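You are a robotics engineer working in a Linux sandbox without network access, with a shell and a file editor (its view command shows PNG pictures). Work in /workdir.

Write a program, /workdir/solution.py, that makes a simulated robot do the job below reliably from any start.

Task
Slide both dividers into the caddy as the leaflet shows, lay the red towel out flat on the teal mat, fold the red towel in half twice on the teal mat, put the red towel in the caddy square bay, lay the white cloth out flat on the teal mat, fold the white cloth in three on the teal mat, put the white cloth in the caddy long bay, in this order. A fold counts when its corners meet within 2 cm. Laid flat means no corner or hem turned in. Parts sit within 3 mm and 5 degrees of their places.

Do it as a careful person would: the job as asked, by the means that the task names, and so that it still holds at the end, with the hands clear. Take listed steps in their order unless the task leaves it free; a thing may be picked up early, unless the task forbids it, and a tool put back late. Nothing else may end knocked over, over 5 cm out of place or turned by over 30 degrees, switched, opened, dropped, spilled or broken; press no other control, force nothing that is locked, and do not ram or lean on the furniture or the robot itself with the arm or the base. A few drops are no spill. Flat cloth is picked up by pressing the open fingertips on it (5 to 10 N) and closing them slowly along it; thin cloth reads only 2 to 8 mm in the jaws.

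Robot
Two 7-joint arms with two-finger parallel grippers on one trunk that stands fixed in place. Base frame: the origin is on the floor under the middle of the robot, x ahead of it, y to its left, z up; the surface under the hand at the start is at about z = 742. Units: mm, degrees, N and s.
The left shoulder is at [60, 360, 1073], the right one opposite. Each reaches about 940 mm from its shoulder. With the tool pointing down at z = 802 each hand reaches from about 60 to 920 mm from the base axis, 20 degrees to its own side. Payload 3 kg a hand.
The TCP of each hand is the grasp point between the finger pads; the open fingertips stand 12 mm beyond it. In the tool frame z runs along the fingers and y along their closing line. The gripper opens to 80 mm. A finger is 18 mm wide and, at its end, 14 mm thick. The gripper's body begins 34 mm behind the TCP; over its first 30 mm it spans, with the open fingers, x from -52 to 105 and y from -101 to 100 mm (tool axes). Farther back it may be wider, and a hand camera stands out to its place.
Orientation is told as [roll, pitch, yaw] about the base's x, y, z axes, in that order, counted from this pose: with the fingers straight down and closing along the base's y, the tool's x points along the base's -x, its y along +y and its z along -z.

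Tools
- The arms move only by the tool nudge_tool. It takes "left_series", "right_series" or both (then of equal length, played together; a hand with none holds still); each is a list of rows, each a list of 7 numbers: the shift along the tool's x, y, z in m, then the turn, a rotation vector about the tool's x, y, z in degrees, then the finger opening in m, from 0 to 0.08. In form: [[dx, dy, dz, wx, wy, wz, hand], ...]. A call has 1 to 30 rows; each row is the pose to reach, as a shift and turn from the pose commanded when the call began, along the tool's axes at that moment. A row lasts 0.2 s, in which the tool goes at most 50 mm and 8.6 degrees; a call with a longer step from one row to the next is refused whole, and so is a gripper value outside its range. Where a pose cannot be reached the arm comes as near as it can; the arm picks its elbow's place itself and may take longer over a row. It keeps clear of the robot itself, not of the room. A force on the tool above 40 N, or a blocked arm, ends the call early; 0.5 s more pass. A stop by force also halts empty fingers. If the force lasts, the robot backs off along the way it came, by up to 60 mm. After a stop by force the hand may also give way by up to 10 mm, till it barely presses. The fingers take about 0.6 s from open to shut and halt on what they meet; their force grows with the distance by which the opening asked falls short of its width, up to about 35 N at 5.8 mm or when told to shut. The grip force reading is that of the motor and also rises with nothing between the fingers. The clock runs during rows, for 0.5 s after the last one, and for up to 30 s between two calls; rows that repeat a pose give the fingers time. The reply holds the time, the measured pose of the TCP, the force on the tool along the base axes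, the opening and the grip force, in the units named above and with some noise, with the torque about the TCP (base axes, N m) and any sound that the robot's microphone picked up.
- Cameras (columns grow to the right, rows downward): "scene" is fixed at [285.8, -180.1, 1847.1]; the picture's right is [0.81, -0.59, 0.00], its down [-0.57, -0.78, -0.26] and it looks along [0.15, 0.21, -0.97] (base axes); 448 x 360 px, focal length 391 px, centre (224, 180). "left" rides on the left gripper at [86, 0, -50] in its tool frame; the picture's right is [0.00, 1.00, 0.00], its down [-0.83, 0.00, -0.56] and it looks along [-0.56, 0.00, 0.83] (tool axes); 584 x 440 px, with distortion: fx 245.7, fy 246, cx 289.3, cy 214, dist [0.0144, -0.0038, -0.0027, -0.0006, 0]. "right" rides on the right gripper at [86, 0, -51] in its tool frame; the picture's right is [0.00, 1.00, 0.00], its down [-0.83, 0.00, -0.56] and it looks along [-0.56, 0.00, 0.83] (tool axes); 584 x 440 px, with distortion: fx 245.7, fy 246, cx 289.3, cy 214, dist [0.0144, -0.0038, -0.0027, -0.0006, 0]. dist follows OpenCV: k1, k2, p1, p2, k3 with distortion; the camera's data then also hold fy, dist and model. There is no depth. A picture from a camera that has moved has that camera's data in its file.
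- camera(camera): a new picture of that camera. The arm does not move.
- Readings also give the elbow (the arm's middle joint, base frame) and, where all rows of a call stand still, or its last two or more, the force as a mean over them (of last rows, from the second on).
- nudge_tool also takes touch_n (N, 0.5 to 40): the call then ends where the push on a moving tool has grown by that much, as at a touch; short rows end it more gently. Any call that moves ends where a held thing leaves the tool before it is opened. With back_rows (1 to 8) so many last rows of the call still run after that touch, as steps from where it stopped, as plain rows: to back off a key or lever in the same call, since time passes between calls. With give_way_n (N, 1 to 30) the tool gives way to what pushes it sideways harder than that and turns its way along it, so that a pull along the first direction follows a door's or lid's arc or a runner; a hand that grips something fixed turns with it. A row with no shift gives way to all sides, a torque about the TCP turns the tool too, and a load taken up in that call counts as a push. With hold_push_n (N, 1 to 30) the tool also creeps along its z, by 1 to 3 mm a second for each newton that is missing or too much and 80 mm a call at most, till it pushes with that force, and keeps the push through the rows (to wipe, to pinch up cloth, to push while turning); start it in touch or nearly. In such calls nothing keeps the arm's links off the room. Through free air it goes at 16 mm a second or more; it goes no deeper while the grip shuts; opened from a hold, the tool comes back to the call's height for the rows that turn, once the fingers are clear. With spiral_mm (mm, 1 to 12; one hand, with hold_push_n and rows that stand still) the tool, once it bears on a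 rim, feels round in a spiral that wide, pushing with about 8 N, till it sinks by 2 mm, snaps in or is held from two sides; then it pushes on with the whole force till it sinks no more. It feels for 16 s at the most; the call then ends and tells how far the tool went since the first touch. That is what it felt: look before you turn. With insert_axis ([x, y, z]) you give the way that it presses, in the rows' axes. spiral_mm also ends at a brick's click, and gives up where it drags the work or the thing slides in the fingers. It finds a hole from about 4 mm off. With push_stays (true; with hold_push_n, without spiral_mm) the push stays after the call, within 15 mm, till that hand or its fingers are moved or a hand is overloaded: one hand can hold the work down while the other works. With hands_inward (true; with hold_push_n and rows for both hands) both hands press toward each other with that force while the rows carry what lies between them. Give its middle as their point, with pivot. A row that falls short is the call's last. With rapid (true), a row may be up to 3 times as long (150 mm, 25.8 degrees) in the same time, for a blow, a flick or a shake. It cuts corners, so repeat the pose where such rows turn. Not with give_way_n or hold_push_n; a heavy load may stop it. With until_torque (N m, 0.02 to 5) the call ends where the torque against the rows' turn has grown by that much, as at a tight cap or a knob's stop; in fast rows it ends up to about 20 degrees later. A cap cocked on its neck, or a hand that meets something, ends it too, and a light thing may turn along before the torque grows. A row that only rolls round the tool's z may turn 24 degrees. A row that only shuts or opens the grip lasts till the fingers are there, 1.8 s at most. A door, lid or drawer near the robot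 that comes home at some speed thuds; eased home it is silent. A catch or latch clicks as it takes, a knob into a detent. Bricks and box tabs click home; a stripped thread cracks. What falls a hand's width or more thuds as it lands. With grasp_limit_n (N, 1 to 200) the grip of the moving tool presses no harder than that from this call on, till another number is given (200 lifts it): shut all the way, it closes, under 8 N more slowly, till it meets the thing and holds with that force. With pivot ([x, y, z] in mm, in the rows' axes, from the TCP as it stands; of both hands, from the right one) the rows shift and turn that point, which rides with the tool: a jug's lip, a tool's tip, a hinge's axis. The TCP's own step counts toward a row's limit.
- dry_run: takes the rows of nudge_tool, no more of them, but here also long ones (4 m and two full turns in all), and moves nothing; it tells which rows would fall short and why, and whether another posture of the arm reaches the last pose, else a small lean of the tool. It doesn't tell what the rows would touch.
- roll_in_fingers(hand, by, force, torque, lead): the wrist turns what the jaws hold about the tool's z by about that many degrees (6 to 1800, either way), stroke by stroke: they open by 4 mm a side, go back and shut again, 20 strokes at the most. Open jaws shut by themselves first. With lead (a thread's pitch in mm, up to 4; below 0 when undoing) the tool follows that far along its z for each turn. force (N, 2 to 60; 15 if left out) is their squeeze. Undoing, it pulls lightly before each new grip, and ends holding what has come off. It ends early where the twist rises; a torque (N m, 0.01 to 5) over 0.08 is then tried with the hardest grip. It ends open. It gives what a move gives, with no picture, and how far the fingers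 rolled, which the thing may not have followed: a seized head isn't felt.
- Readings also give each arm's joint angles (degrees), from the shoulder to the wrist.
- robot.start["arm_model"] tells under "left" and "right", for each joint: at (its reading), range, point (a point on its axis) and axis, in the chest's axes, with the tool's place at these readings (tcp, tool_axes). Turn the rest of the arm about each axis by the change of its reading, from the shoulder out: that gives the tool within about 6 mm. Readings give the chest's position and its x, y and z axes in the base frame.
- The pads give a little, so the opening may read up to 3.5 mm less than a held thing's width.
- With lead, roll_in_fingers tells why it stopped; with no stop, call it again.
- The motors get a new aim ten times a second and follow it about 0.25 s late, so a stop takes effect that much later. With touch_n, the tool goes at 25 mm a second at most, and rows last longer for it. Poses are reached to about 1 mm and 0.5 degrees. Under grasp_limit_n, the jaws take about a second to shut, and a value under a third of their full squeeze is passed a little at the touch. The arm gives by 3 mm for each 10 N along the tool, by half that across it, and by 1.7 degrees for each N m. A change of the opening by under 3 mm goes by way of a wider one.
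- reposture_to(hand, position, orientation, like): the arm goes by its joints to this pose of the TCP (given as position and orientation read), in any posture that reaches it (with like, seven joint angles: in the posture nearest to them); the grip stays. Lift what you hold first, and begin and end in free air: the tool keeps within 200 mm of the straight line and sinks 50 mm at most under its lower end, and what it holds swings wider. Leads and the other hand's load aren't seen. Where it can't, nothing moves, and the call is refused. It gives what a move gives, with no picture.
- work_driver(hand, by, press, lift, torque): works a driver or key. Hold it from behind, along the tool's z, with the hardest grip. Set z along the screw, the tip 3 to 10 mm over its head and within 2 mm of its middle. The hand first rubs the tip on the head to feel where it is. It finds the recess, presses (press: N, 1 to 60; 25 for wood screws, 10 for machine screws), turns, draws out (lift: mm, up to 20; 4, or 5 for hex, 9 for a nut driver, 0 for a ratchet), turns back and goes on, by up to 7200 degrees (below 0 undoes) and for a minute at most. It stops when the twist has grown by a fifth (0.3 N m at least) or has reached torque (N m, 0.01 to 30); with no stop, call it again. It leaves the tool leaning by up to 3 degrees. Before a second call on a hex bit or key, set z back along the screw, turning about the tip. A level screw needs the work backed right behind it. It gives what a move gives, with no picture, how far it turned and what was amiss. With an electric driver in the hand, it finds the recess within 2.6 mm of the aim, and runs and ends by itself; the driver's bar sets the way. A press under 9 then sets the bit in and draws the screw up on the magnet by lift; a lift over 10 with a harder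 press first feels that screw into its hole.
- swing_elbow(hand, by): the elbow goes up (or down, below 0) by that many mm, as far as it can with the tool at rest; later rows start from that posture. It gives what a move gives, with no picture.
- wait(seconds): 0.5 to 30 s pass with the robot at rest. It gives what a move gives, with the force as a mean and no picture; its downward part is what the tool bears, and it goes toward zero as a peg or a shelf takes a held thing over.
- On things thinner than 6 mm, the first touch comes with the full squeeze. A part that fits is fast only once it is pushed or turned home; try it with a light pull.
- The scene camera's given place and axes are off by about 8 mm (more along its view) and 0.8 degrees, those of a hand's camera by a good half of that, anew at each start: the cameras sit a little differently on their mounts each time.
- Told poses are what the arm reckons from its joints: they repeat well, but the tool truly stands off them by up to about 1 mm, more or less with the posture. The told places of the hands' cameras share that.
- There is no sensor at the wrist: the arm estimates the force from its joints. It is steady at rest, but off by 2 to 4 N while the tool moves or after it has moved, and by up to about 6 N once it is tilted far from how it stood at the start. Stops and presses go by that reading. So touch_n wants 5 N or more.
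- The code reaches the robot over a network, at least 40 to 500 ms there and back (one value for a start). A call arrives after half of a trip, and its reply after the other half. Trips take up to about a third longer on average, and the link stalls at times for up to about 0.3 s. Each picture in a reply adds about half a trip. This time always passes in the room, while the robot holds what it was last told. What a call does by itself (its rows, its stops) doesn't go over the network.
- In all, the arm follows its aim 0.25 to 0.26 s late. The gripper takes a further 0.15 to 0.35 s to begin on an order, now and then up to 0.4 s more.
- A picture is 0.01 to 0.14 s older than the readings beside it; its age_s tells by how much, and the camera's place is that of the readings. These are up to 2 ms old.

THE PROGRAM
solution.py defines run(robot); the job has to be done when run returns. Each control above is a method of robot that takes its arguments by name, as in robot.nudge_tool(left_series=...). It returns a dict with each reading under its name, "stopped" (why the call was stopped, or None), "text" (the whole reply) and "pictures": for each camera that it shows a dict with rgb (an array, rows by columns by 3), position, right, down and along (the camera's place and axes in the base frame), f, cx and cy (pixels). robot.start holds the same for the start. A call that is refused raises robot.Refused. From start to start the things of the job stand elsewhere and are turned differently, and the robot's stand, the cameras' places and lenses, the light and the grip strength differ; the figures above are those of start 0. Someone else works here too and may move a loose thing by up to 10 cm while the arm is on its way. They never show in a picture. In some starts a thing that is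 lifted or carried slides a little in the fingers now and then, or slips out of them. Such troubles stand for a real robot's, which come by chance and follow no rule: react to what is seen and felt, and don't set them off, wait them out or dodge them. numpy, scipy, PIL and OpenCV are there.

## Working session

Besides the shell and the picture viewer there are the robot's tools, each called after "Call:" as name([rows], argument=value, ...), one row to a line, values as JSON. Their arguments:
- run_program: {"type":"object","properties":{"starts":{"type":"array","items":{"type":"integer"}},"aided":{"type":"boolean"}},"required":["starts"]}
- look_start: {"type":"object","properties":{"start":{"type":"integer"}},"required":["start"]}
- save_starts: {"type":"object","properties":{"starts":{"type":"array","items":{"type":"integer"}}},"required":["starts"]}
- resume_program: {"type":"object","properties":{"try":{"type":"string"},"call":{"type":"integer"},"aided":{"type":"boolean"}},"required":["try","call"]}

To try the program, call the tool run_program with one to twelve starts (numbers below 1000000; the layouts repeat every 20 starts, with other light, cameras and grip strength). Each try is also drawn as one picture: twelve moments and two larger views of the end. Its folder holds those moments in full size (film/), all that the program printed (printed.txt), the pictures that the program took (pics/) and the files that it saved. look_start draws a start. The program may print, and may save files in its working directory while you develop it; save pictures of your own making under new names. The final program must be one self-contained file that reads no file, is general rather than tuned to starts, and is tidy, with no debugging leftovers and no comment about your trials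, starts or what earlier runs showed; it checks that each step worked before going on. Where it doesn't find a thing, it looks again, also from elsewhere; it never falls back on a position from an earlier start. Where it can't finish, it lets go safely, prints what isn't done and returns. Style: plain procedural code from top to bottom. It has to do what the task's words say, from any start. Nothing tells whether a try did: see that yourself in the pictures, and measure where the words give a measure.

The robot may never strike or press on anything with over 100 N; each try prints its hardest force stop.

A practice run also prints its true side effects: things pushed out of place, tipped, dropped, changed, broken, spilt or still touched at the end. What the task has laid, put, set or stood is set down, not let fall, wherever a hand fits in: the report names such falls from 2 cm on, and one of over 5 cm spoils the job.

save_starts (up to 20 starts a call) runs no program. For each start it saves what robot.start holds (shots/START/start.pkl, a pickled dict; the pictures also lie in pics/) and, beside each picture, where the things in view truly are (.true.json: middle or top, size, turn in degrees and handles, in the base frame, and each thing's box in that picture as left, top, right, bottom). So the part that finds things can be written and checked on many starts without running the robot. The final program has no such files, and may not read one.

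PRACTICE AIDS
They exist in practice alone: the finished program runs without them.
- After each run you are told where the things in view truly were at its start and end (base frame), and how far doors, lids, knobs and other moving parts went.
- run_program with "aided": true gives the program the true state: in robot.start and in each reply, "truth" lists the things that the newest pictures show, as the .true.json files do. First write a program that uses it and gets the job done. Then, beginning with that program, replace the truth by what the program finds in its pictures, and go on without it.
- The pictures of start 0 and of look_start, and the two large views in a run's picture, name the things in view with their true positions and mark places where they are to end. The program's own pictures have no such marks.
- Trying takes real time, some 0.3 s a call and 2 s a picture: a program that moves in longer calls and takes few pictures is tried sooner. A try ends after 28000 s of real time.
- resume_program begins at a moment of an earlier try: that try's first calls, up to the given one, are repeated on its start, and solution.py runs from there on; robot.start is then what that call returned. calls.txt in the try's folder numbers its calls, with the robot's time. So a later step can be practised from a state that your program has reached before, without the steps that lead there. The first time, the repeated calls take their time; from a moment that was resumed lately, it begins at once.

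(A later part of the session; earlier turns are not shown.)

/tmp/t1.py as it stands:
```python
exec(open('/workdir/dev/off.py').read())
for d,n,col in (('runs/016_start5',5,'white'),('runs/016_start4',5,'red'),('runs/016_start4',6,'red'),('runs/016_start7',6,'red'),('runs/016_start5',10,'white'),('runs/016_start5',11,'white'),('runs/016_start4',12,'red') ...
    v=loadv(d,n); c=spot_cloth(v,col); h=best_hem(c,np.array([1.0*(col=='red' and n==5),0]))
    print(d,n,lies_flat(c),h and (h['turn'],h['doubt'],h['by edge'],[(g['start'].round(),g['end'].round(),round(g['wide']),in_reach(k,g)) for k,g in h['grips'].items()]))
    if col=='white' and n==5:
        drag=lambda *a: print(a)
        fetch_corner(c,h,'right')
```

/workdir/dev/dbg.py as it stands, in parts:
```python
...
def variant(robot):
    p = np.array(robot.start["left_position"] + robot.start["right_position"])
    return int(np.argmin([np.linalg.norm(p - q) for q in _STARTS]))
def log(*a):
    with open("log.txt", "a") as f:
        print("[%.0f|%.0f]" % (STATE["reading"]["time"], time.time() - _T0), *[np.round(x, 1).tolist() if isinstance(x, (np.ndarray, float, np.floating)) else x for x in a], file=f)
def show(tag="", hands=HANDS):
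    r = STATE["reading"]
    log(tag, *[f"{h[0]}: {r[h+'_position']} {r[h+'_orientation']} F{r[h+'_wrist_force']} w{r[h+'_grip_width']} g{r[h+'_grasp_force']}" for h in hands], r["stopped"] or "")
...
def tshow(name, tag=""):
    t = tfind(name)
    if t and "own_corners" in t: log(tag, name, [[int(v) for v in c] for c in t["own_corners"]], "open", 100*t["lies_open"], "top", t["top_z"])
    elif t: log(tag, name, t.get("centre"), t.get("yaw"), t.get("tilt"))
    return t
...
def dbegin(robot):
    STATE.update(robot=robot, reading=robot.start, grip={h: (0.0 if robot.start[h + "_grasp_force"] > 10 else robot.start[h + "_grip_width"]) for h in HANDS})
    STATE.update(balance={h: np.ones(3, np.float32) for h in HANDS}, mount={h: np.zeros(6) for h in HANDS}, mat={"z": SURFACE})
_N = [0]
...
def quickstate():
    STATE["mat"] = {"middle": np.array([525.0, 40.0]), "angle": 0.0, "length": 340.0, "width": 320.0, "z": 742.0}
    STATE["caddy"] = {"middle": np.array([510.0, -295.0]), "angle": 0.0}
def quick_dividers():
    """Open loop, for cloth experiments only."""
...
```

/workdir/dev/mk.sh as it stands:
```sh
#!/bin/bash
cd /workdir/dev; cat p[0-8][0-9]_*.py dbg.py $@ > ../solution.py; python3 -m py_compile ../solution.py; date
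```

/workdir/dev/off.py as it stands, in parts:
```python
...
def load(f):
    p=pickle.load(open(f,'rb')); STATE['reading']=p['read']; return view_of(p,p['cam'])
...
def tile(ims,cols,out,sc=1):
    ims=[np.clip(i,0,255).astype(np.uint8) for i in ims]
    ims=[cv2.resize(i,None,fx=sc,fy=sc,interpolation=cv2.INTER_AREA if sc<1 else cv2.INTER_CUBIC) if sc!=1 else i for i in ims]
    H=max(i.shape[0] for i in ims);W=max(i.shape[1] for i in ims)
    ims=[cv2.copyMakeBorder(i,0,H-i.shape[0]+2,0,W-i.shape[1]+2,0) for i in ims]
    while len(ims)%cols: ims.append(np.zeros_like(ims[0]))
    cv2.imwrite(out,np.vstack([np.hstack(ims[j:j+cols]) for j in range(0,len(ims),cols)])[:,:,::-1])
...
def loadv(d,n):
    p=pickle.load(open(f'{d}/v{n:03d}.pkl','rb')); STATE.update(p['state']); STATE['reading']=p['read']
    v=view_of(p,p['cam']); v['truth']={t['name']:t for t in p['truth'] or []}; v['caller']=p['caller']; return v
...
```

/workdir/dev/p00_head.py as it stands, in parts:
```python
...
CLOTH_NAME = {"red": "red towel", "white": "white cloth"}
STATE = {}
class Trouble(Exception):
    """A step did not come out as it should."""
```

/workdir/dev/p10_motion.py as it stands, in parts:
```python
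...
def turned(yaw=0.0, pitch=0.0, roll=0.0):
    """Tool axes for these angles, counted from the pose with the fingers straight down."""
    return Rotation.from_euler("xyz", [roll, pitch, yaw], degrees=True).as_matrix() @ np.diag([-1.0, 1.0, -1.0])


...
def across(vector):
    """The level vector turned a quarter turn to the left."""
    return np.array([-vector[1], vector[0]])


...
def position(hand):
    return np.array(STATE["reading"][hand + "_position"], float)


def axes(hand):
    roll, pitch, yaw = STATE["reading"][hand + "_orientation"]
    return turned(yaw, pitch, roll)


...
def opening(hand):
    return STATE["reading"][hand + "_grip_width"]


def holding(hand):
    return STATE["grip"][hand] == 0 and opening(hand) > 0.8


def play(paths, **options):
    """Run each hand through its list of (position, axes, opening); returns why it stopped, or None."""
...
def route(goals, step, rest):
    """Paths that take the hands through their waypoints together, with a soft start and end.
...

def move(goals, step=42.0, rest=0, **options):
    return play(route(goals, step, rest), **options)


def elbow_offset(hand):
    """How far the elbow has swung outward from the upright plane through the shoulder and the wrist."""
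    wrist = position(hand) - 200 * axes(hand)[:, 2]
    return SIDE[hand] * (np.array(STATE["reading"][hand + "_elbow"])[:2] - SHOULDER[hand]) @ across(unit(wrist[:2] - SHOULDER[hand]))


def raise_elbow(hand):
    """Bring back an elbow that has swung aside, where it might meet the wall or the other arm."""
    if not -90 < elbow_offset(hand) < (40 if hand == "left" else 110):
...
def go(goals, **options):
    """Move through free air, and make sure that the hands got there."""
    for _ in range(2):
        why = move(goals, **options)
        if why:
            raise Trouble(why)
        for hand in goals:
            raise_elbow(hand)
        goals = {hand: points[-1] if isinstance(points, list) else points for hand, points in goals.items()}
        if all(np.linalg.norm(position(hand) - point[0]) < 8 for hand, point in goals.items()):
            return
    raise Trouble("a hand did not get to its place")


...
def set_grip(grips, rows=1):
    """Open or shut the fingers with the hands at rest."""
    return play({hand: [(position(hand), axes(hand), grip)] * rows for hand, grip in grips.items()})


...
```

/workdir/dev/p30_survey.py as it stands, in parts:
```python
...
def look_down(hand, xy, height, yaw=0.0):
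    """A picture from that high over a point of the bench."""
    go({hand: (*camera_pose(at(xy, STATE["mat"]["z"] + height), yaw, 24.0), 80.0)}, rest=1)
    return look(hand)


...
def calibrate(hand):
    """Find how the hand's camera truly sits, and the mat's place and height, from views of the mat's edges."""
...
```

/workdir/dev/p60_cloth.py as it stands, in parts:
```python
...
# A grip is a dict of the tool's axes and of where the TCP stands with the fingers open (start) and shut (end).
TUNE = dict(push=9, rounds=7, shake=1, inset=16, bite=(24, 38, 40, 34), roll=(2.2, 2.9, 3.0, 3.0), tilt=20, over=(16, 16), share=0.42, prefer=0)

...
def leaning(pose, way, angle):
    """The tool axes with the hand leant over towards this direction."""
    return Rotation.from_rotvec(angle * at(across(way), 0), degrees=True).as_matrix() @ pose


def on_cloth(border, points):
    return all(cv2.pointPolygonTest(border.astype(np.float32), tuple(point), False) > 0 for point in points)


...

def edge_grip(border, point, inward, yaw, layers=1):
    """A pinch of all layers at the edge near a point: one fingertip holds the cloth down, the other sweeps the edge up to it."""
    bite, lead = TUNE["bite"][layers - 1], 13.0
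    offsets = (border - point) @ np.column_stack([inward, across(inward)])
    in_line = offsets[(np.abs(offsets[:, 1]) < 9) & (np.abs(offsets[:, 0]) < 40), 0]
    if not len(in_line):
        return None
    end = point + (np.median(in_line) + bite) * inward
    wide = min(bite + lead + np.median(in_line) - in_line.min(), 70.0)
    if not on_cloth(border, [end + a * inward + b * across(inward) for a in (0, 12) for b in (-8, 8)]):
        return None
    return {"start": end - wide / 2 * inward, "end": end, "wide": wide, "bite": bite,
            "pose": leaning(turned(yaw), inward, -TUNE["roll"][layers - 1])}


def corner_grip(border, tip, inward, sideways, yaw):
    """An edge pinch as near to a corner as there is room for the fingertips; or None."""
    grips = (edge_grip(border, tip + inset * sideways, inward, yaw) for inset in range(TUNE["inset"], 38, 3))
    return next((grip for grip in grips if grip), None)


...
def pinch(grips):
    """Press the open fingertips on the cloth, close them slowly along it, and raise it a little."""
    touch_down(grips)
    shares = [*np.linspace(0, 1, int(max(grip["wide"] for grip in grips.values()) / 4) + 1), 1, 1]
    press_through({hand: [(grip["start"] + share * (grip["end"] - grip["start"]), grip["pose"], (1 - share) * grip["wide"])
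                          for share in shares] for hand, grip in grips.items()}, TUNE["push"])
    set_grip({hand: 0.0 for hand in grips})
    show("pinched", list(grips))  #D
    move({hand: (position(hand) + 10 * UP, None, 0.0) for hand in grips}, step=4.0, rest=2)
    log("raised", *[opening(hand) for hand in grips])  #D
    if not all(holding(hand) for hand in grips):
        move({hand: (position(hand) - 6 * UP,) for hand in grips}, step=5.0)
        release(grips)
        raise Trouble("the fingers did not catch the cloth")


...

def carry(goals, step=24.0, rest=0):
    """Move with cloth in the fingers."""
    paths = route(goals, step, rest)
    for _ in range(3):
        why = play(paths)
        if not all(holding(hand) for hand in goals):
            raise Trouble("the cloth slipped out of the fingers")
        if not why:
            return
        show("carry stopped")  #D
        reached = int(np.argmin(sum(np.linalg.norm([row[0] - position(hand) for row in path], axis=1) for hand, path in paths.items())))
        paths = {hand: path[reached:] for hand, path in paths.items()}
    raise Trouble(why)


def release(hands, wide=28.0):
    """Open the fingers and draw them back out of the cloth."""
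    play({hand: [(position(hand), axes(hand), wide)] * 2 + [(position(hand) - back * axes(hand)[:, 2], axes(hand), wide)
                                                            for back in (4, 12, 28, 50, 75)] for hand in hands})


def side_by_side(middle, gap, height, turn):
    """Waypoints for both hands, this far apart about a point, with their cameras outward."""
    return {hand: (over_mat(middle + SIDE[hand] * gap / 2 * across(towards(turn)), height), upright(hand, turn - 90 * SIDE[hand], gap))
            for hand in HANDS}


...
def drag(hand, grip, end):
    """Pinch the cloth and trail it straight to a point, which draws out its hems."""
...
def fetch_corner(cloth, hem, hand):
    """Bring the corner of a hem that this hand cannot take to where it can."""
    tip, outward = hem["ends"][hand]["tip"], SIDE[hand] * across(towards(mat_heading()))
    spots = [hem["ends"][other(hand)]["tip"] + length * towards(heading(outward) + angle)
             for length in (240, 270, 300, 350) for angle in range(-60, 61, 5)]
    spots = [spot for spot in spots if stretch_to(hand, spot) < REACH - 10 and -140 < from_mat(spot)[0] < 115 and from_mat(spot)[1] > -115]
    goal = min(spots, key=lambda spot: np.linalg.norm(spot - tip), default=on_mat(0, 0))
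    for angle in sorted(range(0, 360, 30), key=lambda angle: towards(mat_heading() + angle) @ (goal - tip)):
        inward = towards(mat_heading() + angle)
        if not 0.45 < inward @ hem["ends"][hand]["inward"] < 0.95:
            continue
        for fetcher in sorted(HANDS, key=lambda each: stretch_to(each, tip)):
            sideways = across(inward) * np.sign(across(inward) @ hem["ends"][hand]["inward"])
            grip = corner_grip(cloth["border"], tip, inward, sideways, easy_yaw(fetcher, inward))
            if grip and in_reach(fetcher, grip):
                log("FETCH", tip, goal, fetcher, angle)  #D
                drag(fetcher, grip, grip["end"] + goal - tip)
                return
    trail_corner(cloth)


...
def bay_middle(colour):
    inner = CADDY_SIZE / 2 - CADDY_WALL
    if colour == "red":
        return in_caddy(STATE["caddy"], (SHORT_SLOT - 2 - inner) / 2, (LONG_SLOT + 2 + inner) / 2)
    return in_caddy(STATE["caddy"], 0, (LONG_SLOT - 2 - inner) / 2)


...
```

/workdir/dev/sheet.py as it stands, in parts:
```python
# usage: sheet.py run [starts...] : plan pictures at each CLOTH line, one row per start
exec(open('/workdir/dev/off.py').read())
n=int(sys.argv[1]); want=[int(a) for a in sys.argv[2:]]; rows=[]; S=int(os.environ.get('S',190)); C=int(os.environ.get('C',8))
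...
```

```bash
cd /workdir; for s in 0 2; do grep -E "CLOTH|red towel|sides|elbow" runs/021_start$s/log.txt | cut -c1-170 | tail -17; done; tail -8 runs/021_start0/calls.txt; python3 - <<'E'
exec(open('/workdir/dev/off.py').read())
ims=[]
for s in (0,2):
    for f in sorted(glob.glob(f'runs/021_start{s}/t_*.pkl')):
        p=pickle.load(open(f,'rb')); ims.append(np.array(p['rgb'])[60:380,130:450]*1.3)
for n in (9,10): ims.append(loadv('runs/021_start2',n)['rgb'][20:240,180:400].repeat(1,0)); ims[-1]=cv2.resize(ims[-1],(320,320),interpolation=cv2.INTER_CUBIC)
f=sorted(glob.glob('runs/021_start0/film/*'))[-1]; print(f); im=cv2.imread(f)[:,:,::-1]; ims.append(cv2.resize(im,(400,320)))
tile(ims,5,'v/a.png',0.7)
E
```

```text
[79|104]  red towel [[382, 377, 753], [386, 242, 742], [508, 230, 749], [533, 359, 741]] open 31.0 top 790.0
[79|104] sides [131.2, 118.3, 147.7, 130.1] 18895.7
[118|241] elbow left 105.8 80.0 [-89, 15, 102, 137, -20, 47, -60]
[122|254] elbow left 110.4 110.3 [-33, 29, 61, 105, -29, 63, -50]
[155|353] elbow left 87.1 47.9 [3, 27, 28, 89, 0, 86, 32]
[155|354] CLOTH 6  [434.8, 79.5] 72.6 LxW 267.1 196.5 gap 69.8 area% 56.5
[155|354]  red towel [[425, 227, 741], [423, -17, 743], [482, -75, 747], [563, 162, 743]] open 61.0 top 776.0
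[155|354] sides [247.1, 115.7, 190.9, 245.6] 38199.9
[164|363] elbow left 60.7 24.3 [8, 18, 13, 128, -7, 35, -80]
[203|456] CLOTH 7  [513.1, 54.9] -89.7 LxW 263.6 260.5 gap 10.9 area% 94.5
[203|456]  red towel [[383, 188, 743], [390, -67, 755], [642, -68, 752], [640, 184, 744]] open 100.0 top 755.0
[203|456] sides [250.2, 254.0, 253.1, 252.9] 63906.6
[237|522] CLOTH 8 F1 [439.3, 54.2] -86.2 LxW 272.8 133.4 gap 17.4 area% 49.4
[237|522]  red towel [[384, 189, 743], [386, -67, 745], [385, -74, 746], [368, 172, 743]] open 53.0 top 759.0
[246|527] elbow right 179.9 75.1 [43, -26, -30, 156, -17, 48, 4]
[271|602] elbow left 157.7 57.4 [30, -24, -24, 148, -14, 61, -14]
[274|609] elbow left 58.4 58.4 [30, -24, -24, 148, -14, 61, -14]
[128|257] CLOTH 6  [443.5, 73.2] 77.9 LxW 266.9 190.5 gap 43.8 area% 59.4
[128|257]  red towel [[410, 217, 741], [436, -29, 743], [485, -72, 747], [563, 173, 743]] open 63.0 top 770.0
[128|257] sides [254.5, 125.2, 187.3, 240.9] 40170.0
[134|263] elbow left 62.9 24.5 [6, 18, 14, 129, -7, 35, -81]
[170|346] CLOTH 7  [519.5, 57.6] 89.6 LxW 265.5 258.3 gap 9.7 area% 95.5
[170|346]  red towel [[395, 190, 756], [389, -65, 743], [645, -68, 745], [645, 184, 749]] open 100.0 top 756.0
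[170|346] sides [251.4, 253.1, 252.9, 254.8] 64544.4
[200|421] CLOTH 8 F1 [443.1, 58.0] -90.0 LxW 270.5 138.0 gap 18.3 area% 49.1
[200|421]  red towel [[393, 190, 754], [386, -67, 743], [387, -60, 745], [384, 189, 759]] open 54.0 top 760.0
[206|426] elbow right -200.3 -117.0 [154, 31, -137, 156, 27, 51, -28]
[210|429] elbow right -133.6 -43.1 [76, 12, -34, 142, 19, 26, 23]
[235|488] CLOTH 9 F2 [444.4, 139.8] 89.3 LxW 143.3 136.0 gap 19.9 area% 26.0
[235|488]  red towel [[389, 191, 744], [386, 183, 765], [379, 200, 750], [384, 190, 745]] open 27.0 top 775.0
[242|494] elbow right 116.8 64.6 [55, -21, -32, 152, -15, 47, 11]
[258|541]  red towel [[394, 157, 813], [402, 190, 844], [388, 160, 819], [407, 148, 813]] open 11.0 top 945.0
[272|586] CLOTH 10 END [457.5, -232.0]
[272|586]  red towel [[407, -177, 746], [402, -183, 763], [404, -166, 749], [425, -177, 746]] open 28.0 top 783.0
98 264.6 s nudge_tool
99 265.1 s camera
100 267.4 s nudge_tool
101 268.4 s nudge_tool
102 269.5 s nudge_tool
103 271.4 s swing_elbow
104 272.5 s nudge_tool
105 273.7 s swing_elbow
runs/021_start0/film/11_274s.png
```

View /workdir/v/a.png

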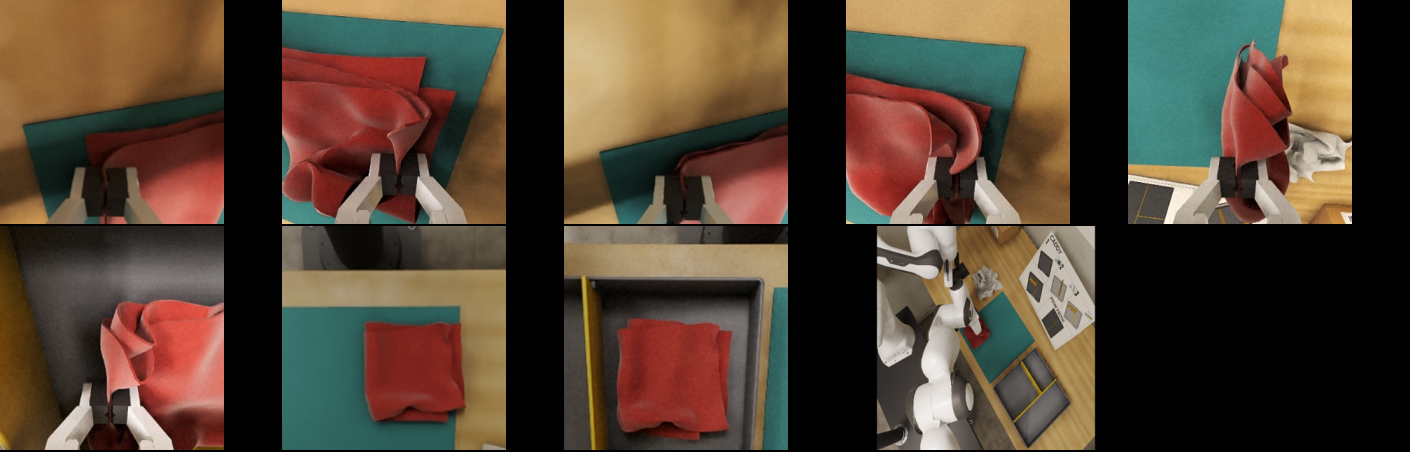

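```bash
cd /workdir; ls runs/021_start0; tail -5 runs/021_start0/log.txt | cut -c1-250; cd dev; python3 - <<'E'
s=open('p10_motion.py').read()
s=s.replace('''def move(goals, step=42.0, rest=0, **options):
    return play(route(goals, step, rest), **options)
''','''def move(goals, step=42.0, rest=0, **options):
    """Take the hands through their waypoints, going on where cloth that brushes off an open hand ends a call."""
    paths = route(goals, step, rest)
    for _ in range(4):
        why = play(paths, **options)
        if why: log("STOP", why[:120])  #D
        if not why or "left the tool" not in why:
            break
        reached = int(np.argmin(sum(np.linalg.norm([row[0] - position(hand) for row in path], axis=1) for hand, path in paths.items())))
        paths = {hand: path[reached:] for hand, path in paths.items()}
    return why
''')
s=s.replace('''    raise Trouble("a hand did not get to its place")''','''    show("NOT THERE"); log(goals, STATE["reading"]["text"][:400])  #D
    raise Trouble("a hand did not get to its place")''')
open('p10_motion.py','w').write(s)
s=open('p60_cloth.py').read()
a=s.index('def carry('); b=s.index('def release(')
s=s[:a]+'''def carry(goals, step=24.0, rest=0):
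    """Move with cloth in the fingers."""
    why = move(goals, step, rest)
    if not all(holding(hand) for hand in goals):
        raise Trouble("the cloth slipped out of the fingers")
    if why:
        raise Trouble(why)


'''+s[b:]
a=s.index('def release('); b=s.index('def side_by_side(')
s=s[:a]+'''def release(hands, wide=28.0):
    """Open the fingers and draw them back out of the cloth."""
    set_grip({hand: wide for hand in hands})
    move({hand: (position(hand) - 75 * axes(hand)[:, 2],) for hand in hands}, step=16.0)


'''+s[b:]
a=s.index('def edge_grip('); b=s.index('def corner_grip(')
s=s[:a]+'''def edge_grip(border, point, inward, yaw, layers=1):
    """A pinch of all layers at the edge near a point: one fingertip holds the cloth down, the other sweeps the edge up to it."""
    bite, lead = TUNE["bite"][layers - 1], TUNE["lead"] if layers == 1 else 13.0
    offsets = (border - point) @ np.column_stack([inward, across(inward)])
    in_line = offsets[(np.abs(offsets[:, 1]) < 9) & (np.abs(offsets[:, 0]) < 40), 0]
    if not len(in_line):
        return None
    pad = point + (np.median(in_line) + bite) * inward
    wide = min(bite + lead + (np.median(in_line) - in_line.min() if lead > 0 else 0), 70.0)
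    if not on_cloth(border, [pad + a * inward + b * across(inward) for a in (0, 12) for b in (-8, 8)]):
        return None
    start = pad - wide / 2 * inward
    return {"start": start, "end": start if layers == 1 and TUNE["even"] else pad + 2 * inward, "wide": wide, "bite": bite, "pad": pad,
            "pose": leaning(turned(yaw), inward, -TUNE["roll"][layers - 1])}


'''+s[b:]
s=s.replace('prefer=0)','prefer=0, lead=13.0, even=0)')
s=s.replace('''    log("raised", *[opening(hand) for hand in grips])  #D''','''    log("raised", *[opening(hand) for hand in grips], "edge" if all("pad" in g for g in grips.values()) else "face")  #D''')
s=s.replace('drag(fetcher, grip, grip["end"] + goal - tip)','drag(fetcher, grip, grip["pad"] + goal - tip)')
open('p60_cloth.py','w').write(s)
E
cat > e19.py <<'E'
def run(robot):
    dbegin(robot); v=variant(robot)
    col=('red','white')[v%2]; k=v//2
    TUNE.update(prefer=1.0*(col=='red'), push=9, over=(12,14))
    TUNE.update([dict(bite=(36,36,40,36),roll=(2.4,2.9,3,3)), dict(bite=(41,34,40,42),roll=(0,2.9,3,3),lead=-7), dict(bite=(44,40,44,30),roll=(0,2.9,3,3),lead=-7,even=1)][k%3])
    log(col,TUNE)
    try:
        quickstate()
        try: quick_dividers()
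        except Trouble as t: log('DIV',t); set_grip({'left':40.0})
        calibrate('left')
        (do_red if col=='red' else do_white)()
        look_down('right',bay_middle(col),300); log('CLOTH',_N[0],'END',bay_middle(col)); tshow(CLOTH_NAME[col])
    except Trouble as t:
        print('FAILED',t)
E
python3 /tmp/t1.py | tail -3; ./mk.sh e19.py
```

```text
calls.txt
film
film.png
log.txt
pics
printed.txt
solution.py
t_0226_fold.pkl
t_0264_fold.pkl
v001.pkl
v002.pkl
v003.pkl
v004.pkl
v005.pkl
v006.pkl
v007.pkl
v008.pkl
[246|527] elbow right 179.9 75.1 [43, -26, -30, 156, -17, 48, 4]
[258|554] pinched r: [437.8, -39.5, 756.5] [3.2, 0.0, 2.4] F[-5.2, -5.3, 20.6] w4.4 g4.7 
[260|561] raised 2.4
[271|602] elbow left 157.7 57.4 [30, -24, -24, 148, -14, 61, -14]
[274|609] elbow left 58.4 58.4 [30, -24, -24, 148, -14, 61, -14]
runs/016_start5 11 False (5.986689565038461, np.float64(1.1781311928635165), True, [(array([382., 138.]), array([403., 140.]), 39, np.True_), (array([400., -81.]), array([421., -79.]), 38, np.True_)])
sides [247.5, 253.2, 246.3, 255.6] 63025.5
runs/016_start4 12 True (-2.5666266844389583, np.float64(2.5159349594484675), True, [(array([656., 153.]), array([635., 154.]), 38, np.True_), (array([643., -63.]), array([622., -62.]), 37, np.True_)])
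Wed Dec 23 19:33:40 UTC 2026
```

Call:
run_program(starts=[20,22,23,24,25,26,27,28,29,30,31,33], aided=true)

```text
start 20: the program ran to its end; ended at 410 s after 181 calls; force stops 11, the hardest at 40 N; side effects: none; picture: runs/022_start20/film.png
truly, at the start (base frame, mm): long divider middle [510.0, 476.0, 769.0], turned -90.0 degrees; short divider middle [510.0, 417.0, 769.0], turned -90.0 degrees; red towel middle [449.0, 310.0, 756.0], its own corners [[382.0, 377.0, 753.0], [386.0, 243.0, 742.0], [508.0, 230.0, 749.0], [533.0, 359.0, 741.0]], 31% lying open; teal mat top [525.0, 40.0, 742.0], turned -90.0 degrees; caddy square bay top [458.0, -232.0, 744.0], turned -90.0 degrees; white cloth middle [624.0, 300.0, 755.0], its own corners [[575.0, 381.0, 741.0], [577.0, 242.0, 741.0], [705.0, 212.0, 741.0], [681.0, 391.0, 741.0]], 36% lying open; caddy long bay top [510.0, -382.0, 744.0], turned -90.0 degrees; caddy middle [510.0, -295.0, 760.0], turned -90.0 degrees; leaflet middle [883.0, -29.0, 873.0], turned -98.0 degrees
truly, at the end (base frame, mm): long divider middle [511.0, -316.0, 769.0], turned -90.0 degrees; short divider middle [556.0, -232.0, 769.0], turned -180.0 degrees; red towel middle [512.0, 54.0, 744.0], its own corners [[389.0, 181.0, 745.0], [392.0, -67.0, 756.0], [634.0, -73.0, 743.0], [632.0, 186.0, 743.0]], 97% lying open; teal mat top [525.0, 40.0, 742.0], turned -90.0 degrees; caddy square bay top [458.0, -232.0, 744.0], turned -90.0 degrees; white cloth middle [624.0, 300.0, 755.0], its own corners [[575.0, 381.0, 741.0], [577.0, 242.0, 741.0], [705.0, 212.0, 741.0], [681.0, 391.0, 741.0]], 36% lying open; caddy long bay top [510.0, -382.0, 744.0], turned -90.0 degrees; caddy middle [510.0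, -295.0, 760.0], turned -90.0 degrees; leaflet middle [883.0, -29.0, 873.0], turned -98.0 degrees
FAILED the red towel does not lie flat

start 22: the program ran to its end; ended at 315 s after 148 calls; force stops 1, the hardest at 40 N; side effects: none; picture: runs/022_start22/film.png
truly, at the start (base frame, mm): long divider middle [510.0, 476.0, 769.0], turned -90.0 degrees; short divider middle [510.0, 417.0, 769.0], turned -90.0 degrees; red towel middle [449.0, 309.0, 756.0], its own corners [[382.0, 377.0, 753.0], [386.0, 242.0, 742.0], [508.0, 230.0, 749.0], [533.0, 359.0, 741.0]], 31% lying open; teal mat top [525.0, 40.0, 742.0], turned -90.0 degrees; caddy square bay top [457.0, -232.0, 744.0], turned -90.0 degrees; white cloth middle [624.0, 300.0, 755.0], its own corners [[575.0, 381.0, 741.0], [577.0, 242.0, 741.0], [705.0, 211.0, 741.0], [681.0, 391.0, 741.0]], 36% lying open; caddy long bay top [510.0, -382.0, 744.0], turned -90.0 degrees; caddy middle [510.0, -295.0, 760.0], turned -90.0 degrees; leaflet middle [861.0, 27.0, 873.0], turned -104.0 degrees
truly, at the end (base frame, mm): long divider middle [510.0, -316.0, 769.0], turned -90.0 degrees; short divider middle [555.0, -233.0, 769.0], turned -180.0 degrees; red towel middle [450.0, 309.0, 756.0], its own corners [[382.0, 377.0, 753.0], [386.0, 242.0, 742.0], [513.0, 232.0, 750.0], [533.0, 359.0, 741.0]], 31% lying open; teal mat top [525.0, 40.0, 742.0], turned -90.0 degrees; caddy square bay top [457.0, -232.0, 744.0], turned -90.0 degrees; white cloth middle [556.0, 104.0, 746.0], its own corners [[605.0, -43.0, 743.0], [579.0, 210.0, 741.0], [505.0, 242.0, 742.0], [442.0, 1.0, 753.0]], 69% lying open; caddy long bay top [510.0, -382.0, 744.0], turned -90.0 degrees;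 leaflet middle [861.0, 27.0, 873.0], turned -104.0 degrees; caddy middle [510.0, -295.0, 760.0], turned -90.0 degrees
white cloth: the fingers did not catch the cloth
white cloth: the fingers did not catch the cloth
white cloth: the fingers did not catch the cloth
white cloth: the fingers did not catch the cloth
FAILED the white cloth does not lie flat

start 23: the program ran to its end; ended at 418 s after 178 calls; force stops 4, the hardest at 40 N; side effects: none; picture: runs/022_start23/film.png
truly, at the start (base frame, mm): long divider middle [510.0, 476.0, 769.0], turned -90.0 degrees; short divider middle [510.0, 417.0, 769.0], turned -90.0 degrees; red towel middle [449.0, 309.0, 756.0], its own corners [[382.0, 377.0, 753.0], [386.0, 242.0, 742.0], [508.0, 230.0, 749.0], [533.0, 359.0, 741.0]], 31% lying open; teal mat top [525.0, 40.0, 742.0], turned -90.0 degrees; caddy square bay top [457.0, -232.0, 744.0], turned -90.0 degrees; white cloth middle [624.0, 300.0, 755.0], its own corners [[575.0, 381.0, 741.0], [577.0, 242.0, 741.0], [705.0, 211.0, 741.0], [681.0, 391.0, 741.0]], 36% lying open; caddy long bay top [510.0, -382.0, 744.0], turned -90.0 degrees; caddy middle [510.0, -295.0, 760.0], turned -90.0 degrees; leaflet middle [865.0, 2.0, 873.0], turned -102.0 degrees
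truly, at the end (base frame, mm): long divider middle [494.0, 441.0, 760.0], turned -91.0 degrees; short divider middle [555.0, -233.0, 769.0], turned 180.0 degrees; red towel middle [512.0, 55.0, 744.0], its own corners [[383.0, 182.0, 754.0], [392.0, -63.0, 745.0], [636.0, -71.0, 743.0], [633.0, 185.0, 743.0]], 96% lying open; teal mat top [525.0, 40.0, 742.0], turned -90.0 degrees; caddy square bay top [457.0, -232.0, 744.0], turned -90.0 degrees; white cloth middle [624.0, 300.0, 755.0], its own corners [[575.0, 381.0, 741.0], [577.0, 242.0, 741.0], [705.0, 211.0, 741.0], [681.0, 391.0, 741.0]], 36% lying open; caddy long bay top [510.0, -382.0, 744.0], turned -90.0 degrees; caddy middle [510.0, -295.0, 760.0], turned -90.0 degrees; leaflet middle [865.0, 2.0, 873.0], turned -102.0 degrees
FAILED the red towel does not lie flat

start 24: the program ran to its end; ended at 282 s after 125 calls; force stops 0; side effects: none; picture: runs/022_start24/film.png
truly, at the start (base frame, mm): long divider middle [510.0, 476.0, 769.0], turned -90.0 degrees; short divider middle [510.0, 417.0, 769.0], turned -90.0 degrees; red towel middle [449.0, 309.0, 756.0], its own corners [[382.0, 377.0, 753.0], [386.0, 242.0, 742.0], [508.0, 230.0, 749.0], [533.0, 359.0, 741.0]], 31% lying open; teal mat top [525.0, 40.0, 742.0], turned -90.0 degrees; caddy square bay top [457.0, -232.0, 744.0], turned -90.0 degrees; white cloth middle [624.0, 300.0, 755.0], its own corners [[575.0, 381.0, 741.0], [577.0, 242.0, 741.0], [705.0, 211.0, 741.0], [681.0, 391.0, 741.0]], 36% lying open; caddy long bay top [510.0, -382.0, 744.0], turned -90.0 degrees; leaflet middle [881.0, -134.0, 873.0], turned -95.0 degrees; caddy middle [510.0, -295.0, 760.0], turned -90.0 degrees
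truly, at the end (base frame, mm): long divider middle [511.0, -316.0, 769.0], turned -90.0 degrees; short divider middle [556.0, -232.0, 769.0], turned -180.0 degrees; red towel middle [449.0, 309.0, 756.0], its own corners [[382.0, 377.0, 753.0], [386.0, 242.0, 742.0], [505.0, 226.0, 749.0], [533.0, 359.0, 741.0]], 32% lying open; teal mat top [525.0, 40.0, 742.0], turned -90.0 degrees; caddy square bay top [457.0, -232.0, 744.0], turned -90.0 degrees; white cloth middle [531.0, -40.0, 759.0], its own corners [[636.0, -73.0, 748.0], [539.0, 9.0, 743.0], [563.0, -52.0, 743.0], [458.0, -30.0, 743.0]], 26% lying open; caddy long bay top [510.0, -382.0, 744.0], turned -90.0 degrees; caddy middle [510.0, -295.0, 760.0], turned -90.0 degrees; leaflet middle [881.0, -134.0, 873.0], turned -95.0 degrees
FAILED the white cloth does not lie flat

start 25: the program ran to its end; ended at 341 s after 148 calls; force stops 0; side effects: none; picture: runs/022_start25/film.png
truly, at the start (base frame, mm): long divider middle [510.0, 476.0, 769.0], turned -90.0 degrees; short divider middle [510.0, 417.0, 769.0], turned -90.0 degrees; red towel middle [449.0, 309.0, 756.0], its own corners [[382.0, 377.0, 753.0], [386.0, 242.0, 742.0], [508.0, 230.0, 749.0], [533.0, 359.0, 741.0]], 31% lying open; teal mat top [525.0, 40.0, 742.0], turned -90.0 degrees; caddy square bay top [457.0, -232.0, 744.0], turned -90.0 degrees; white cloth middle [624.0, 300.0, 755.0], its own corners [[575.0, 381.0, 741.0], [577.0, 242.0, 741.0], [705.0, 211.0, 741.0], [681.0, 391.0, 741.0]], 36% lying open; caddy long bay top [510.0, -382.0, 744.0], turned -90.0 degrees; caddy middle [510.0, -295.0, 760.0], turned -90.0 degrees; leaflet middle [880.0, 42.0, 873.0], turned -87.0 degrees
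truly, at the end (base frame, mm): long divider middle [508.0, 476.0, 769.0], turned -90.0 degrees; short divider middle [510.0, 417.0, 769.0], turned -90.0 degrees; red towel middle [449.0, 309.0, 756.0], its own corners [[382.0, 377.0, 753.0], [386.0, 242.0, 742.0], [507.0, 228.0, 748.0], [534.0, 358.0, 741.0]], 32% lying open; teal mat top [525.0, 40.0, 742.0], turned -90.0 degrees; caddy square bay top [457.0, -232.0, 744.0], turned -90.0 degrees; white cloth middle [580.0, 73.0, 754.0], its own corners [[623.0, 196.0, 743.0], [472.0, 45.0, 747.0], [614.0, -70.0, 747.0], [612.0, 180.0, 743.0]], 40% lying open; caddy long bay top [510.0, -382.0, 744.0], turned -90.0 degrees; leaflet middle [880.0, 42.0, 873.0], turned -87.0 degrees; caddy middle [510.0, -295.0, 760.0], turned -90.0 degrees
white cloth: the fingers did not catch the cloth
FAILED the white cloth does not lie flat

start 26: the program ran to its end; ended at 295 s after 140 calls; force stops 2, the hardest at 40 N; side effects: none; picture: runs/022_start26/film.png
truly, at the start (base frame, mm): long divider middle [510.0, 476.0, 769.0], turned -90.0 degrees; short divider middle [510.0, 417.0, 769.0], turned -90.0 degrees; red towel middle [449.0, 310.0, 756.0], its own corners [[382.0, 377.0, 753.0], [386.0, 243.0, 742.0], [508.0, 230.0, 749.0], [533.0, 359.0, 741.0]], 31% lying open; teal mat top [525.0, 40.0, 742.0], turned -90.0 degrees; caddy square bay top [458.0, -232.0, 744.0], turned -90.0 degrees; white cloth middle [624.0, 300.0, 755.0], its own corners [[575.0, 381.0, 741.0], [577.0, 242.0, 741.0], [705.0, 212.0, 741.0], [681.0, 391.0, 741.0]], 36% lying open; caddy long bay top [510.0, -382.0, 744.0], turned -90.0 degrees; caddy middle [510.0, -295.0, 760.0], turned -90.0 degrees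; leaflet middle [825.0, 55.0, 873.0], turned -90.0 degrees
truly, at the end (base frame, mm): long divider middle [511.0, -316.0, 769.0], turned -90.0 degrees; short divider middle [556.0, -232.0, 769.0], turned -180.0 degrees; red towel middle [449.0, 310.0, 756.0], its own corners [[382.0, 377.0, 753.0], [386.0, 243.0, 742.0], [508.0, 230.0, 749.0], [533.0, 359.0, 741.0]], 31% lying open; teal mat top [525.0, 40.0, 742.0], turned -90.0 degrees; caddy square bay top [458.0, -232.0, 744.0], turned -90.0 degrees; white cloth middle [500.0, 53.0, 744.0], its own corners [[619.0, -84.0, 743.0], [633.0, 168.0, 743.0], [390.0, 180.0, 743.0], [382.0, -61.0, 743.0]], 93% lying open; caddy long bay top [510.0, -382.0, 744.0], turned -90.0 degrees; caddy middle [510.0, -295.0, 760.0], turned -90.0 degrees; leaflet middle [825.0, 55.0, 873.0], turned -90.0 degrees
FAILED the white cloth does not lie flat

start 27: the program ran to its end; ended at 341 s after 157 calls; force stops 12, the hardest at 40 N; side effects: none; picture: runs/022_start27/film.png
truly, at the start (base frame, mm): long divider middle [510.0, 476.0, 769.0], turned -90.0 degrees; short divider middle [510.0, 417.0, 769.0], turned -90.0 degrees; red towel middle [449.0, 309.0, 756.0], its own corners [[382.0, 377.0, 753.0], [386.0, 242.0, 742.0], [508.0, 230.0, 749.0], [533.0, 359.0, 741.0]], 31% lying open; teal mat top [525.0, 40.0, 742.0], turned -90.0 degrees; caddy square bay top [457.0, -232.0, 744.0], turned -90.0 degrees; white cloth middle [624.0, 300.0, 755.0], its own corners [[575.0, 381.0, 741.0], [577.0, 242.0, 741.0], [705.0, 211.0, 741.0], [681.0, 391.0, 741.0]], 36% lying open; caddy long bay top [510.0, -382.0, 744.0], turned -90.0 degrees; leaflet middle [831.0, -100.0, 873.0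], turned -90.0 degrees; caddy middle [510.0, -295.0, 760.0], turned -90.0 degrees
truly, at the end (base frame, mm): long divider middle [510.0, -315.0, 769.0], turned -90.0 degrees; short divider middle [555.0, -232.0, 769.0], turned -180.0 degrees; red towel middle [545.0, 40.0, 748.0], its own corners [[385.0, 116.0, 744.0], [495.0, -74.0, 750.0], [565.0, -39.0, 743.0], [620.0, 180.0, 743.0]], 71% lying open; teal mat top [525.0, 40.0, 742.0], turned -90.0 degrees; caddy square bay top [457.0, -232.0, 744.0], turned -90.0 degrees; white cloth middle [624.0, 300.0, 755.0], its own corners [[575.0, 381.0, 741.0], [577.0, 242.0, 741.0], [705.0, 211.0, 741.0], [681.0, 391.0, 741.0]], 36% lying open; caddy long bay top [510.0, -382.0, 744.0], turned -90.0 degrees; leaflet middle [831.0, -100.0, 873.0], turned -90.0 degrees; caddy middle [510.0, -295.0, 760.0], turned -90.0 degrees
red towel: the fingers did not catch the cloth
red towel: the fingers did not catch the cloth
red towel: the fingers did not catch the cloth
red towel: the fingers did not catch the cloth
red towel: the fingers did not catch the cloth
FAILED the red towel does not lie flat

start 28: the program ran to its end; ended at 377 s after 169 calls; force stops 0; side effects: none; picture: runs/022_start28/film.png
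truly, at the start (base frame, mm): long divider middle [510.0, 476.0, 769.0], turned -90.0 degrees; short divider middle [510.0, 417.0, 769.0], turned -90.0 degrees; red towel middle [449.0, 310.0, 756.0], its own corners [[382.0, 377.0, 753.0], [386.0, 243.0, 742.0], [508.0, 230.0, 749.0], [533.0, 359.0, 741.0]], 31% lying open; teal mat top [525.0, 40.0, 742.0], turned -90.0 degrees; caddy square bay top [458.0, -232.0, 744.0], turned -90.0 degrees; white cloth middle [624.0, 300.0, 755.0], its own corners [[575.0, 381.0, 741.0], [577.0, 242.0, 741.0], [705.0, 212.0, 741.0], [681.0, 391.0, 741.0]], 36% lying open; caddy long bay top [510.0, -382.0, 744.0], turned -90.0 degrees; caddy middle [510.0, -295.0, 760.0], turned -90.0 degrees; leaflet middle [836.0, -9.0, 873.0], turned -96.0 degrees
truly, at the end (base frame, mm): long divider middle [510.0, -315.0, 769.0], turned -90.0 degrees; short divider middle [555.0, -232.0, 769.0], turned -180.0 degrees; red towel middle [525.0, 61.0, 745.0], its own corners [[410.0, 197.0, 756.0], [405.0, -50.0, 756.0], [630.0, -69.0, 743.0], [646.0, 182.0, 743.0]], 93% lying open; teal mat top [525.0, 40.0, 742.0], turned -90.0 degrees; caddy square bay top [458.0, -232.0, 744.0], turned -90.0 degrees; white cloth middle [624.0, 300.0, 755.0], its own corners [[575.0, 381.0, 741.0], [577.0, 242.0, 741.0], [705.0, 212.0, 741.0], [681.0, 391.0, 741.0]], 36% lying open; caddy long bay top [510.0, -382.0, 744.0], turned -90.0 degrees; caddy middle [510.0, -295.0, 760.0], turned -90.0 degrees; leaflet middle [836.0, -9.0, 873.0], turned -96.0 degrees
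FAILED the red towel does not lie flat

start 29: the program ran to its end; ended at 402 s after 175 calls; force stops 9, the hardest at 40 N; side effects: none; picture: runs/022_start29/film.png
truly, at the start (base frame, mm): long divider middle [510.0, 476.0, 769.0], turned -90.0 degrees; short divider middle [510.0, 417.0, 769.0], turned -90.0 degrees; red towel middle [449.0, 310.0, 756.0], its own corners [[382.0, 377.0, 753.0], [386.0, 243.0, 742.0], [508.0, 230.0, 749.0], [533.0, 359.0, 741.0]], 31% lying open; teal mat top [525.0, 40.0, 742.0], turned -90.0 degrees; caddy square bay top [458.0, -232.0, 744.0], turned -90.0 degrees; white cloth middle [624.0, 300.0, 755.0], its own corners [[575.0, 381.0, 741.0], [577.0, 242.0, 741.0], [705.0, 212.0, 741.0], [681.0, 391.0, 741.0]], 36% lying open; caddy long bay top [510.0, -382.0, 744.0], turned -90.0 degrees; leaflet middle [867.0, -61.0, 873.0], turned -94.0 degrees; caddy middle [510.0, -295.0, 760.0], turned -90.0 degrees
truly, at the end (base frame, mm): long divider middle [511.0, -315.0, 769.0], turned -90.0 degrees; short divider middle [556.0, -232.0, 769.0], turned -180.0 degrees; red towel middle [510.0, 51.0, 744.0], its own corners [[394.0, 183.0, 743.0], [389.0, -71.0, 745.0], [634.0, -76.0, 748.0], [633.0, 180.0, 743.0]], 96% lying open; teal mat top [525.0, 40.0, 742.0], turned -90.0 degrees; caddy square bay top [458.0, -232.0, 744.0], turned -90.0 degrees; white cloth middle [624.0, 300.0, 755.0], its own corners [[575.0, 381.0, 741.0], [577.0, 242.0, 741.0], [705.0, 212.0, 741.0], [681.0, 391.0, 741.0]], 36% lying open; caddy long bay top [510.0, -382.0, 744.0], turned -90.0 degrees; caddy middle [510.0, -295.0, 760.0], turned -90.0 degrees; leaflet middle [867.0, -61.0, 873.0], turned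 -94.0 degrees
FAILED the red towel does not lie flat

start 30: the program ran to its end; ended at 271 s after 124 calls; force stops 0; side effects: none; picture: runs/022_start30/film.png
truly, at the start (base frame, mm): long divider middle [510.0, 476.0, 769.0], turned -90.0 degrees; short divider middle [510.0, 417.0, 769.0], turned -90.0 degrees; red towel middle [449.0, 309.0, 756.0], its own corners [[382.0, 377.0, 753.0], [386.0, 242.0, 742.0], [508.0, 230.0, 749.0], [533.0, 359.0, 741.0]], 31% lying open; teal mat top [525.0, 40.0, 742.0], turned -90.0 degrees; caddy square bay top [457.0, -232.0, 744.0], turned -90.0 degrees; white cloth middle [624.0, 300.0, 755.0], its own corners [[575.0, 381.0, 741.0], [577.0, 242.0, 741.0], [705.0, 211.0, 741.0], [681.0, 391.0, 741.0]], 36% lying open; caddy long bay top [510.0, -382.0, 744.0], turned -90.0 degrees; caddy middle [510.0, -295.0, 760.0], turned -90.0 degrees; leaflet middle [810.0, -96.0, 873.0], turned -100.0 degrees; stock carton middle [915.0, 500.0, 795.0], turned -94.0 degrees
truly, at the end (base frame, mm): long divider middle [510.0, -315.0, 769.0], turned -90.0 degrees; short divider middle [555.0, -232.0, 769.0], turned 180.0 degrees; red towel middle [450.0, 309.0, 756.0], its own corners [[382.0, 377.0, 753.0], [386.0, 242.0, 742.0], [509.0, 231.0, 749.0], [534.0, 358.0, 741.0]], 31% lying open; teal mat top [525.0, 40.0, 742.0], turned -90.0 degrees; caddy square bay top [457.0, -232.0, 744.0], turned -90.0 degrees; white cloth middle [497.0, -18.0, 755.0], its own corners [[479.0, -70.0, 771.0], [558.0, -6.0, 747.0], [565.0, 2.0, 754.0], [534.0, -133.0, 743.0]], 32% lying open; caddy long bay top [510.0, -382.0, 744.0], turned -90.0 degrees; leaflet middle [810.0, -96.0, 873.0], turned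 -100.0 degrees; caddy middle [510.0, -295.0, 760.0], turned -90.0 degrees
white cloth: the fingers did not catch the cloth
white cloth: the cloth slipped out of the fingers
FAILED the white cloth does not lie flat

start 31: the program ran to its end; ended at 391 s after 178 calls; force stops 8, the hardest at 40 N; side effects: none; picture: runs/022_start31/film.png
truly, at the start (base frame, mm): long divider middle [510.0, 476.0, 769.0], turned -90.0 degrees; short divider middle [510.0, 417.0, 769.0], turned -90.0 degrees; red towel middle [449.0, 310.0, 756.0], its own corners [[382.0, 377.0, 753.0], [386.0, 243.0, 742.0], [508.0, 230.0, 749.0], [533.0, 359.0, 741.0]], 31% lying open; teal mat top [525.0, 40.0, 742.0], turned -90.0 degrees; caddy square bay top [458.0, -232.0, 744.0], turned -90.0 degrees; white cloth middle [624.0, 300.0, 755.0], its own corners [[575.0, 381.0, 741.0], [577.0, 242.0, 741.0], [705.0, 212.0, 741.0], [681.0, 391.0, 741.0]], 36% lying open; caddy long bay top [510.0, -382.0, 744.0], turned -90.0 degrees; caddy middle [510.0, -295.0, 760.0], turned -90.0 degrees; leaflet middle [816.0, -131.0, 873.0], turned -101.0 degrees
truly, at the end (base frame, mm): long divider middle [511.0, -316.0, 769.0], turned -90.0 degrees; short divider middle [556.0, -232.0, 769.0], turned -180.0 degrees; red towel middle [516.0, 44.0, 745.0], its own corners [[401.0, 181.0, 755.0], [387.0, -67.0, 744.0], [630.0, -87.0, 743.0], [641.0, 164.0, 757.0]], 95% lying open; teal mat top [525.0, 40.0, 742.0], turned -90.0 degrees; caddy square bay top [457.0, -232.0, 744.0], turned -90.0 degrees; white cloth middle [624.0, 300.0, 755.0], its own corners [[575.0, 381.0, 741.0], [577.0, 242.0, 741.0], [705.0, 212.0, 741.0], [681.0, 391.0, 741.0]], 36%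 lying open; caddy long bay top [510.0, -382.0, 744.0], turned -90.0 degrees; caddy middle [510.0, -295.0, 760.0], turned -90.0 degrees; leaflet middle [816.0, -131.0, 873.0], turned -101.0 degrees
FAILED the red towel does not lie flat

start 33: the program crashed; ended at 297 s after 126 calls; force stops 0; side effects: none; picture: runs/022_start33/film.png
truly, at the start (base frame, mm): long divider middle [510.0, 476.0, 769.0], turned -90.0 degrees; short divider middle [510.0, 417.0, 769.0], turned -90.0 degrees; red towel middle [449.0, 310.0, 756.0], its own corners [[382.0, 377.0, 753.0], [386.0, 243.0, 742.0], [508.0, 230.0, 749.0], [533.0, 359.0, 741.0]], 31% lying open; teal mat top [525.0, 40.0, 742.0], turned -90.0 degrees; caddy square bay top [458.0, -232.0, 744.0], turned -90.0 degrees; white cloth middle [624.0, 300.0, 755.0], its own corners [[575.0, 381.0, 741.0], [577.0, 242.0, 741.0], [705.0, 212.0, 741.0], [681.0, 391.0, 741.0]], 36% lying open; caddy long bay top [510.0, -382.0, 744.0], turned -90.0 degrees; leaflet middle [813.0, -125.0, 873.0], turned -96.0 degrees; caddy middle [510.0, -295.0, 760.0], turned -90.0 degrees
truly, at the end (base frame, mm): long divider middle [511.0, -316.0, 769.0], turned -90.0 degrees; short divider middle [556.0, -232.0, 769.0], turned -180.0 degrees; red towel middle [449.0, 310.0, 756.0], its own corners [[382.0, 377.0, 753.0], [386.0, 243.0, 742.0], [508.0, 231.0, 749.0], [533.0, 359.0, 741.0]], 31% lying open; teal mat top [525.0, 40.0, 742.0], turned -90.0 degrees; caddy square bay top [458.0, -232.0, 744.0], turned -90.0 degrees; white cloth middle [417.0, 67.0, 751.0], its own corners [[540.0, 42.0, 743.0], [402.0, 209.0, 741.0], [443.0, 29.0, 743.0], [353.0, -24.0, 742.0]], 43% lying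 open; caddy long bay top [510.0, -382.0, 744.0], turned -90.0 degrees; caddy middle [510.0, -295.0, 760.0], turned -90.0 degrees
white cloth: the fingers did not catch the cloth
Traceback (most recent call last):
  File "solution.py", line 1473, in run
    (do_red if col=='red' else do_white)()
    ~~~~~~~~~~~~~~~~~~~~~~~~~~~~~~~~~~~~^^
  File "solution.py", line 1386, in do_white
    cloth = flatten("white", np.array([620.0, 300.0]))
  File "solution.py", line 1286, in flatten
    trail_corner(cloth)
    ~~~~~~~~~~~~^^^^^^^
  File "solution.py", line 1256, in trail_corner
    hand = "left" if grip["end"][1] > 60 else "right"
                     ~~~~^^^^^^^
TypeError: 'NoneType' object is not subscriptable
```

```bash
cd /workdir; S=130 C=10 python3 dev/sheet.py 22 20 26 22 28 24 30; cp v/a.png v/b.png;  S=130 C=10 python3 dev/sheet.py 22 27 33 23 29 25 31; for s in 20 26 22 28 24 30 27 33 23 29 25 31; do echo -n "$s: "; grep -E "raised|JOLT|STOP|NOT THERE" runs/022_start$s/log.txt | cut -d' ' -f2-5 | sed -E 's/raised //; s/JOLT.*/J/' | tr '\n' '|'; echo; done
```

```text
20: 2.7 4.8 face|2.4 3.0 edge|STOP stopped in row|J|J|J|J|2.4 1.8 edge|STOP stopped in row|2.7 3.0 edge|STOP stopped in row|J|J|J|2.4 1.8 edge|STOP stopped in row|2.7 3.0 edge|STOP stopped in row|J|J|J|2.4 1.8 edge|STOP stopped in row|
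26: 1.7 edge|2.0 edge|1.8 face|1.7 face|2.0 edge|2.5 2.2 edge|STOP stopped in row|J|J|2.1 2.3 edge|STOP stopped in row|
22: 1.7 edge|1.9 face|J|1.9 0.0 face|J|2.1 0.0 face|J|1.9 1.5 face|STOP stopped in row|0.4 0.0 edge|J|1.3 0.0 edge|
28: 2.6 3.5 face|STOP stopped in row|2.6 2.3 edge|STOP stopped in row|2.3 2.3 edge|STOP stopped in row|2.3 2.3 edge|STOP stopped in row|2.6 2.6 edge|STOP stopped in row|4.3 2.6 edge|STOP stopped in row|3.2 2.3 edge|STOP stopped in row|
24: 2.0 edge|2.0 edge|J|2.0 face|2.0 face|2.6 edge|2.3 edge|2.6 face|
30: 0.0 edge|1.9 edge|2.5 edge|1.6 face|STOP stopped in row|1.9 face|2.2 edge|7.1 edge|
27: 2.9 3.4 face|0.0 0.0 edge|J|0.0 1.8 edge|3.4 3.1 edge|J|0.0 edge|J|J|J|J|J|0.0 2.3 edge|J|J|J|J|J|0.0 2.3 edge|
33: 1.7 edge|1.8 edge|J|2.0 4.2 face|STOP stopped in row|J|0.0 2.2 edge|2.0 2.4 face|STOP stopped in row|
23: STOP stopped in row|2.6 3.8 face|STOP stopped in row|2.6 2.6 edge|STOP stopped in row|J|J|1.9 2.9 edge|STOP stopped in row|2.6 2.6 edge|STOP stopped in row|J|2.2 2.9 edge|STOP stopped in row|2.6 2.6 edge|STOP stopped in row|J|2.6 2.9 edge|STOP stopped in row|
29: STOP stopped in row|2.9 3.4 face|2.7 2.9 edge|STOP stopped in row|J|J|2.5 2.5 edge|STOP stopped in row|2.5 2.5 edge|STOP stopped in row|J|J|J|2.5 2.5 edge|STOP stopped in row|2.5 2.5 edge|STOP stopped in row|J|J|J|2.5 2.5 edge|STOP stopped in row|
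25: STOP stopped in row|STOP stopped in row|1.8 edge|1.4 edge|2.4 edge|2.4 2.4 face|STOP stopped in row|STOP stopped in row|3.1 0.0 face|6.3 2.1 edge|STOP stopped in row|5.2 2.1 edge|STOP stopped in row|
31: 2.6 2.9 face|2.9 2.3 edge|STOP stopped in row|J|J|2.3 2.6 edge|STOP stopped in row|7.0 2.6 edge|STOP stopped in row|J|J|J|1.8 2.6 edge|STOP stopped in row|1.8 2.3 edge|STOP stopped in row|J|J|J|1.8 2.6 edge|STOP stopped in row|
```

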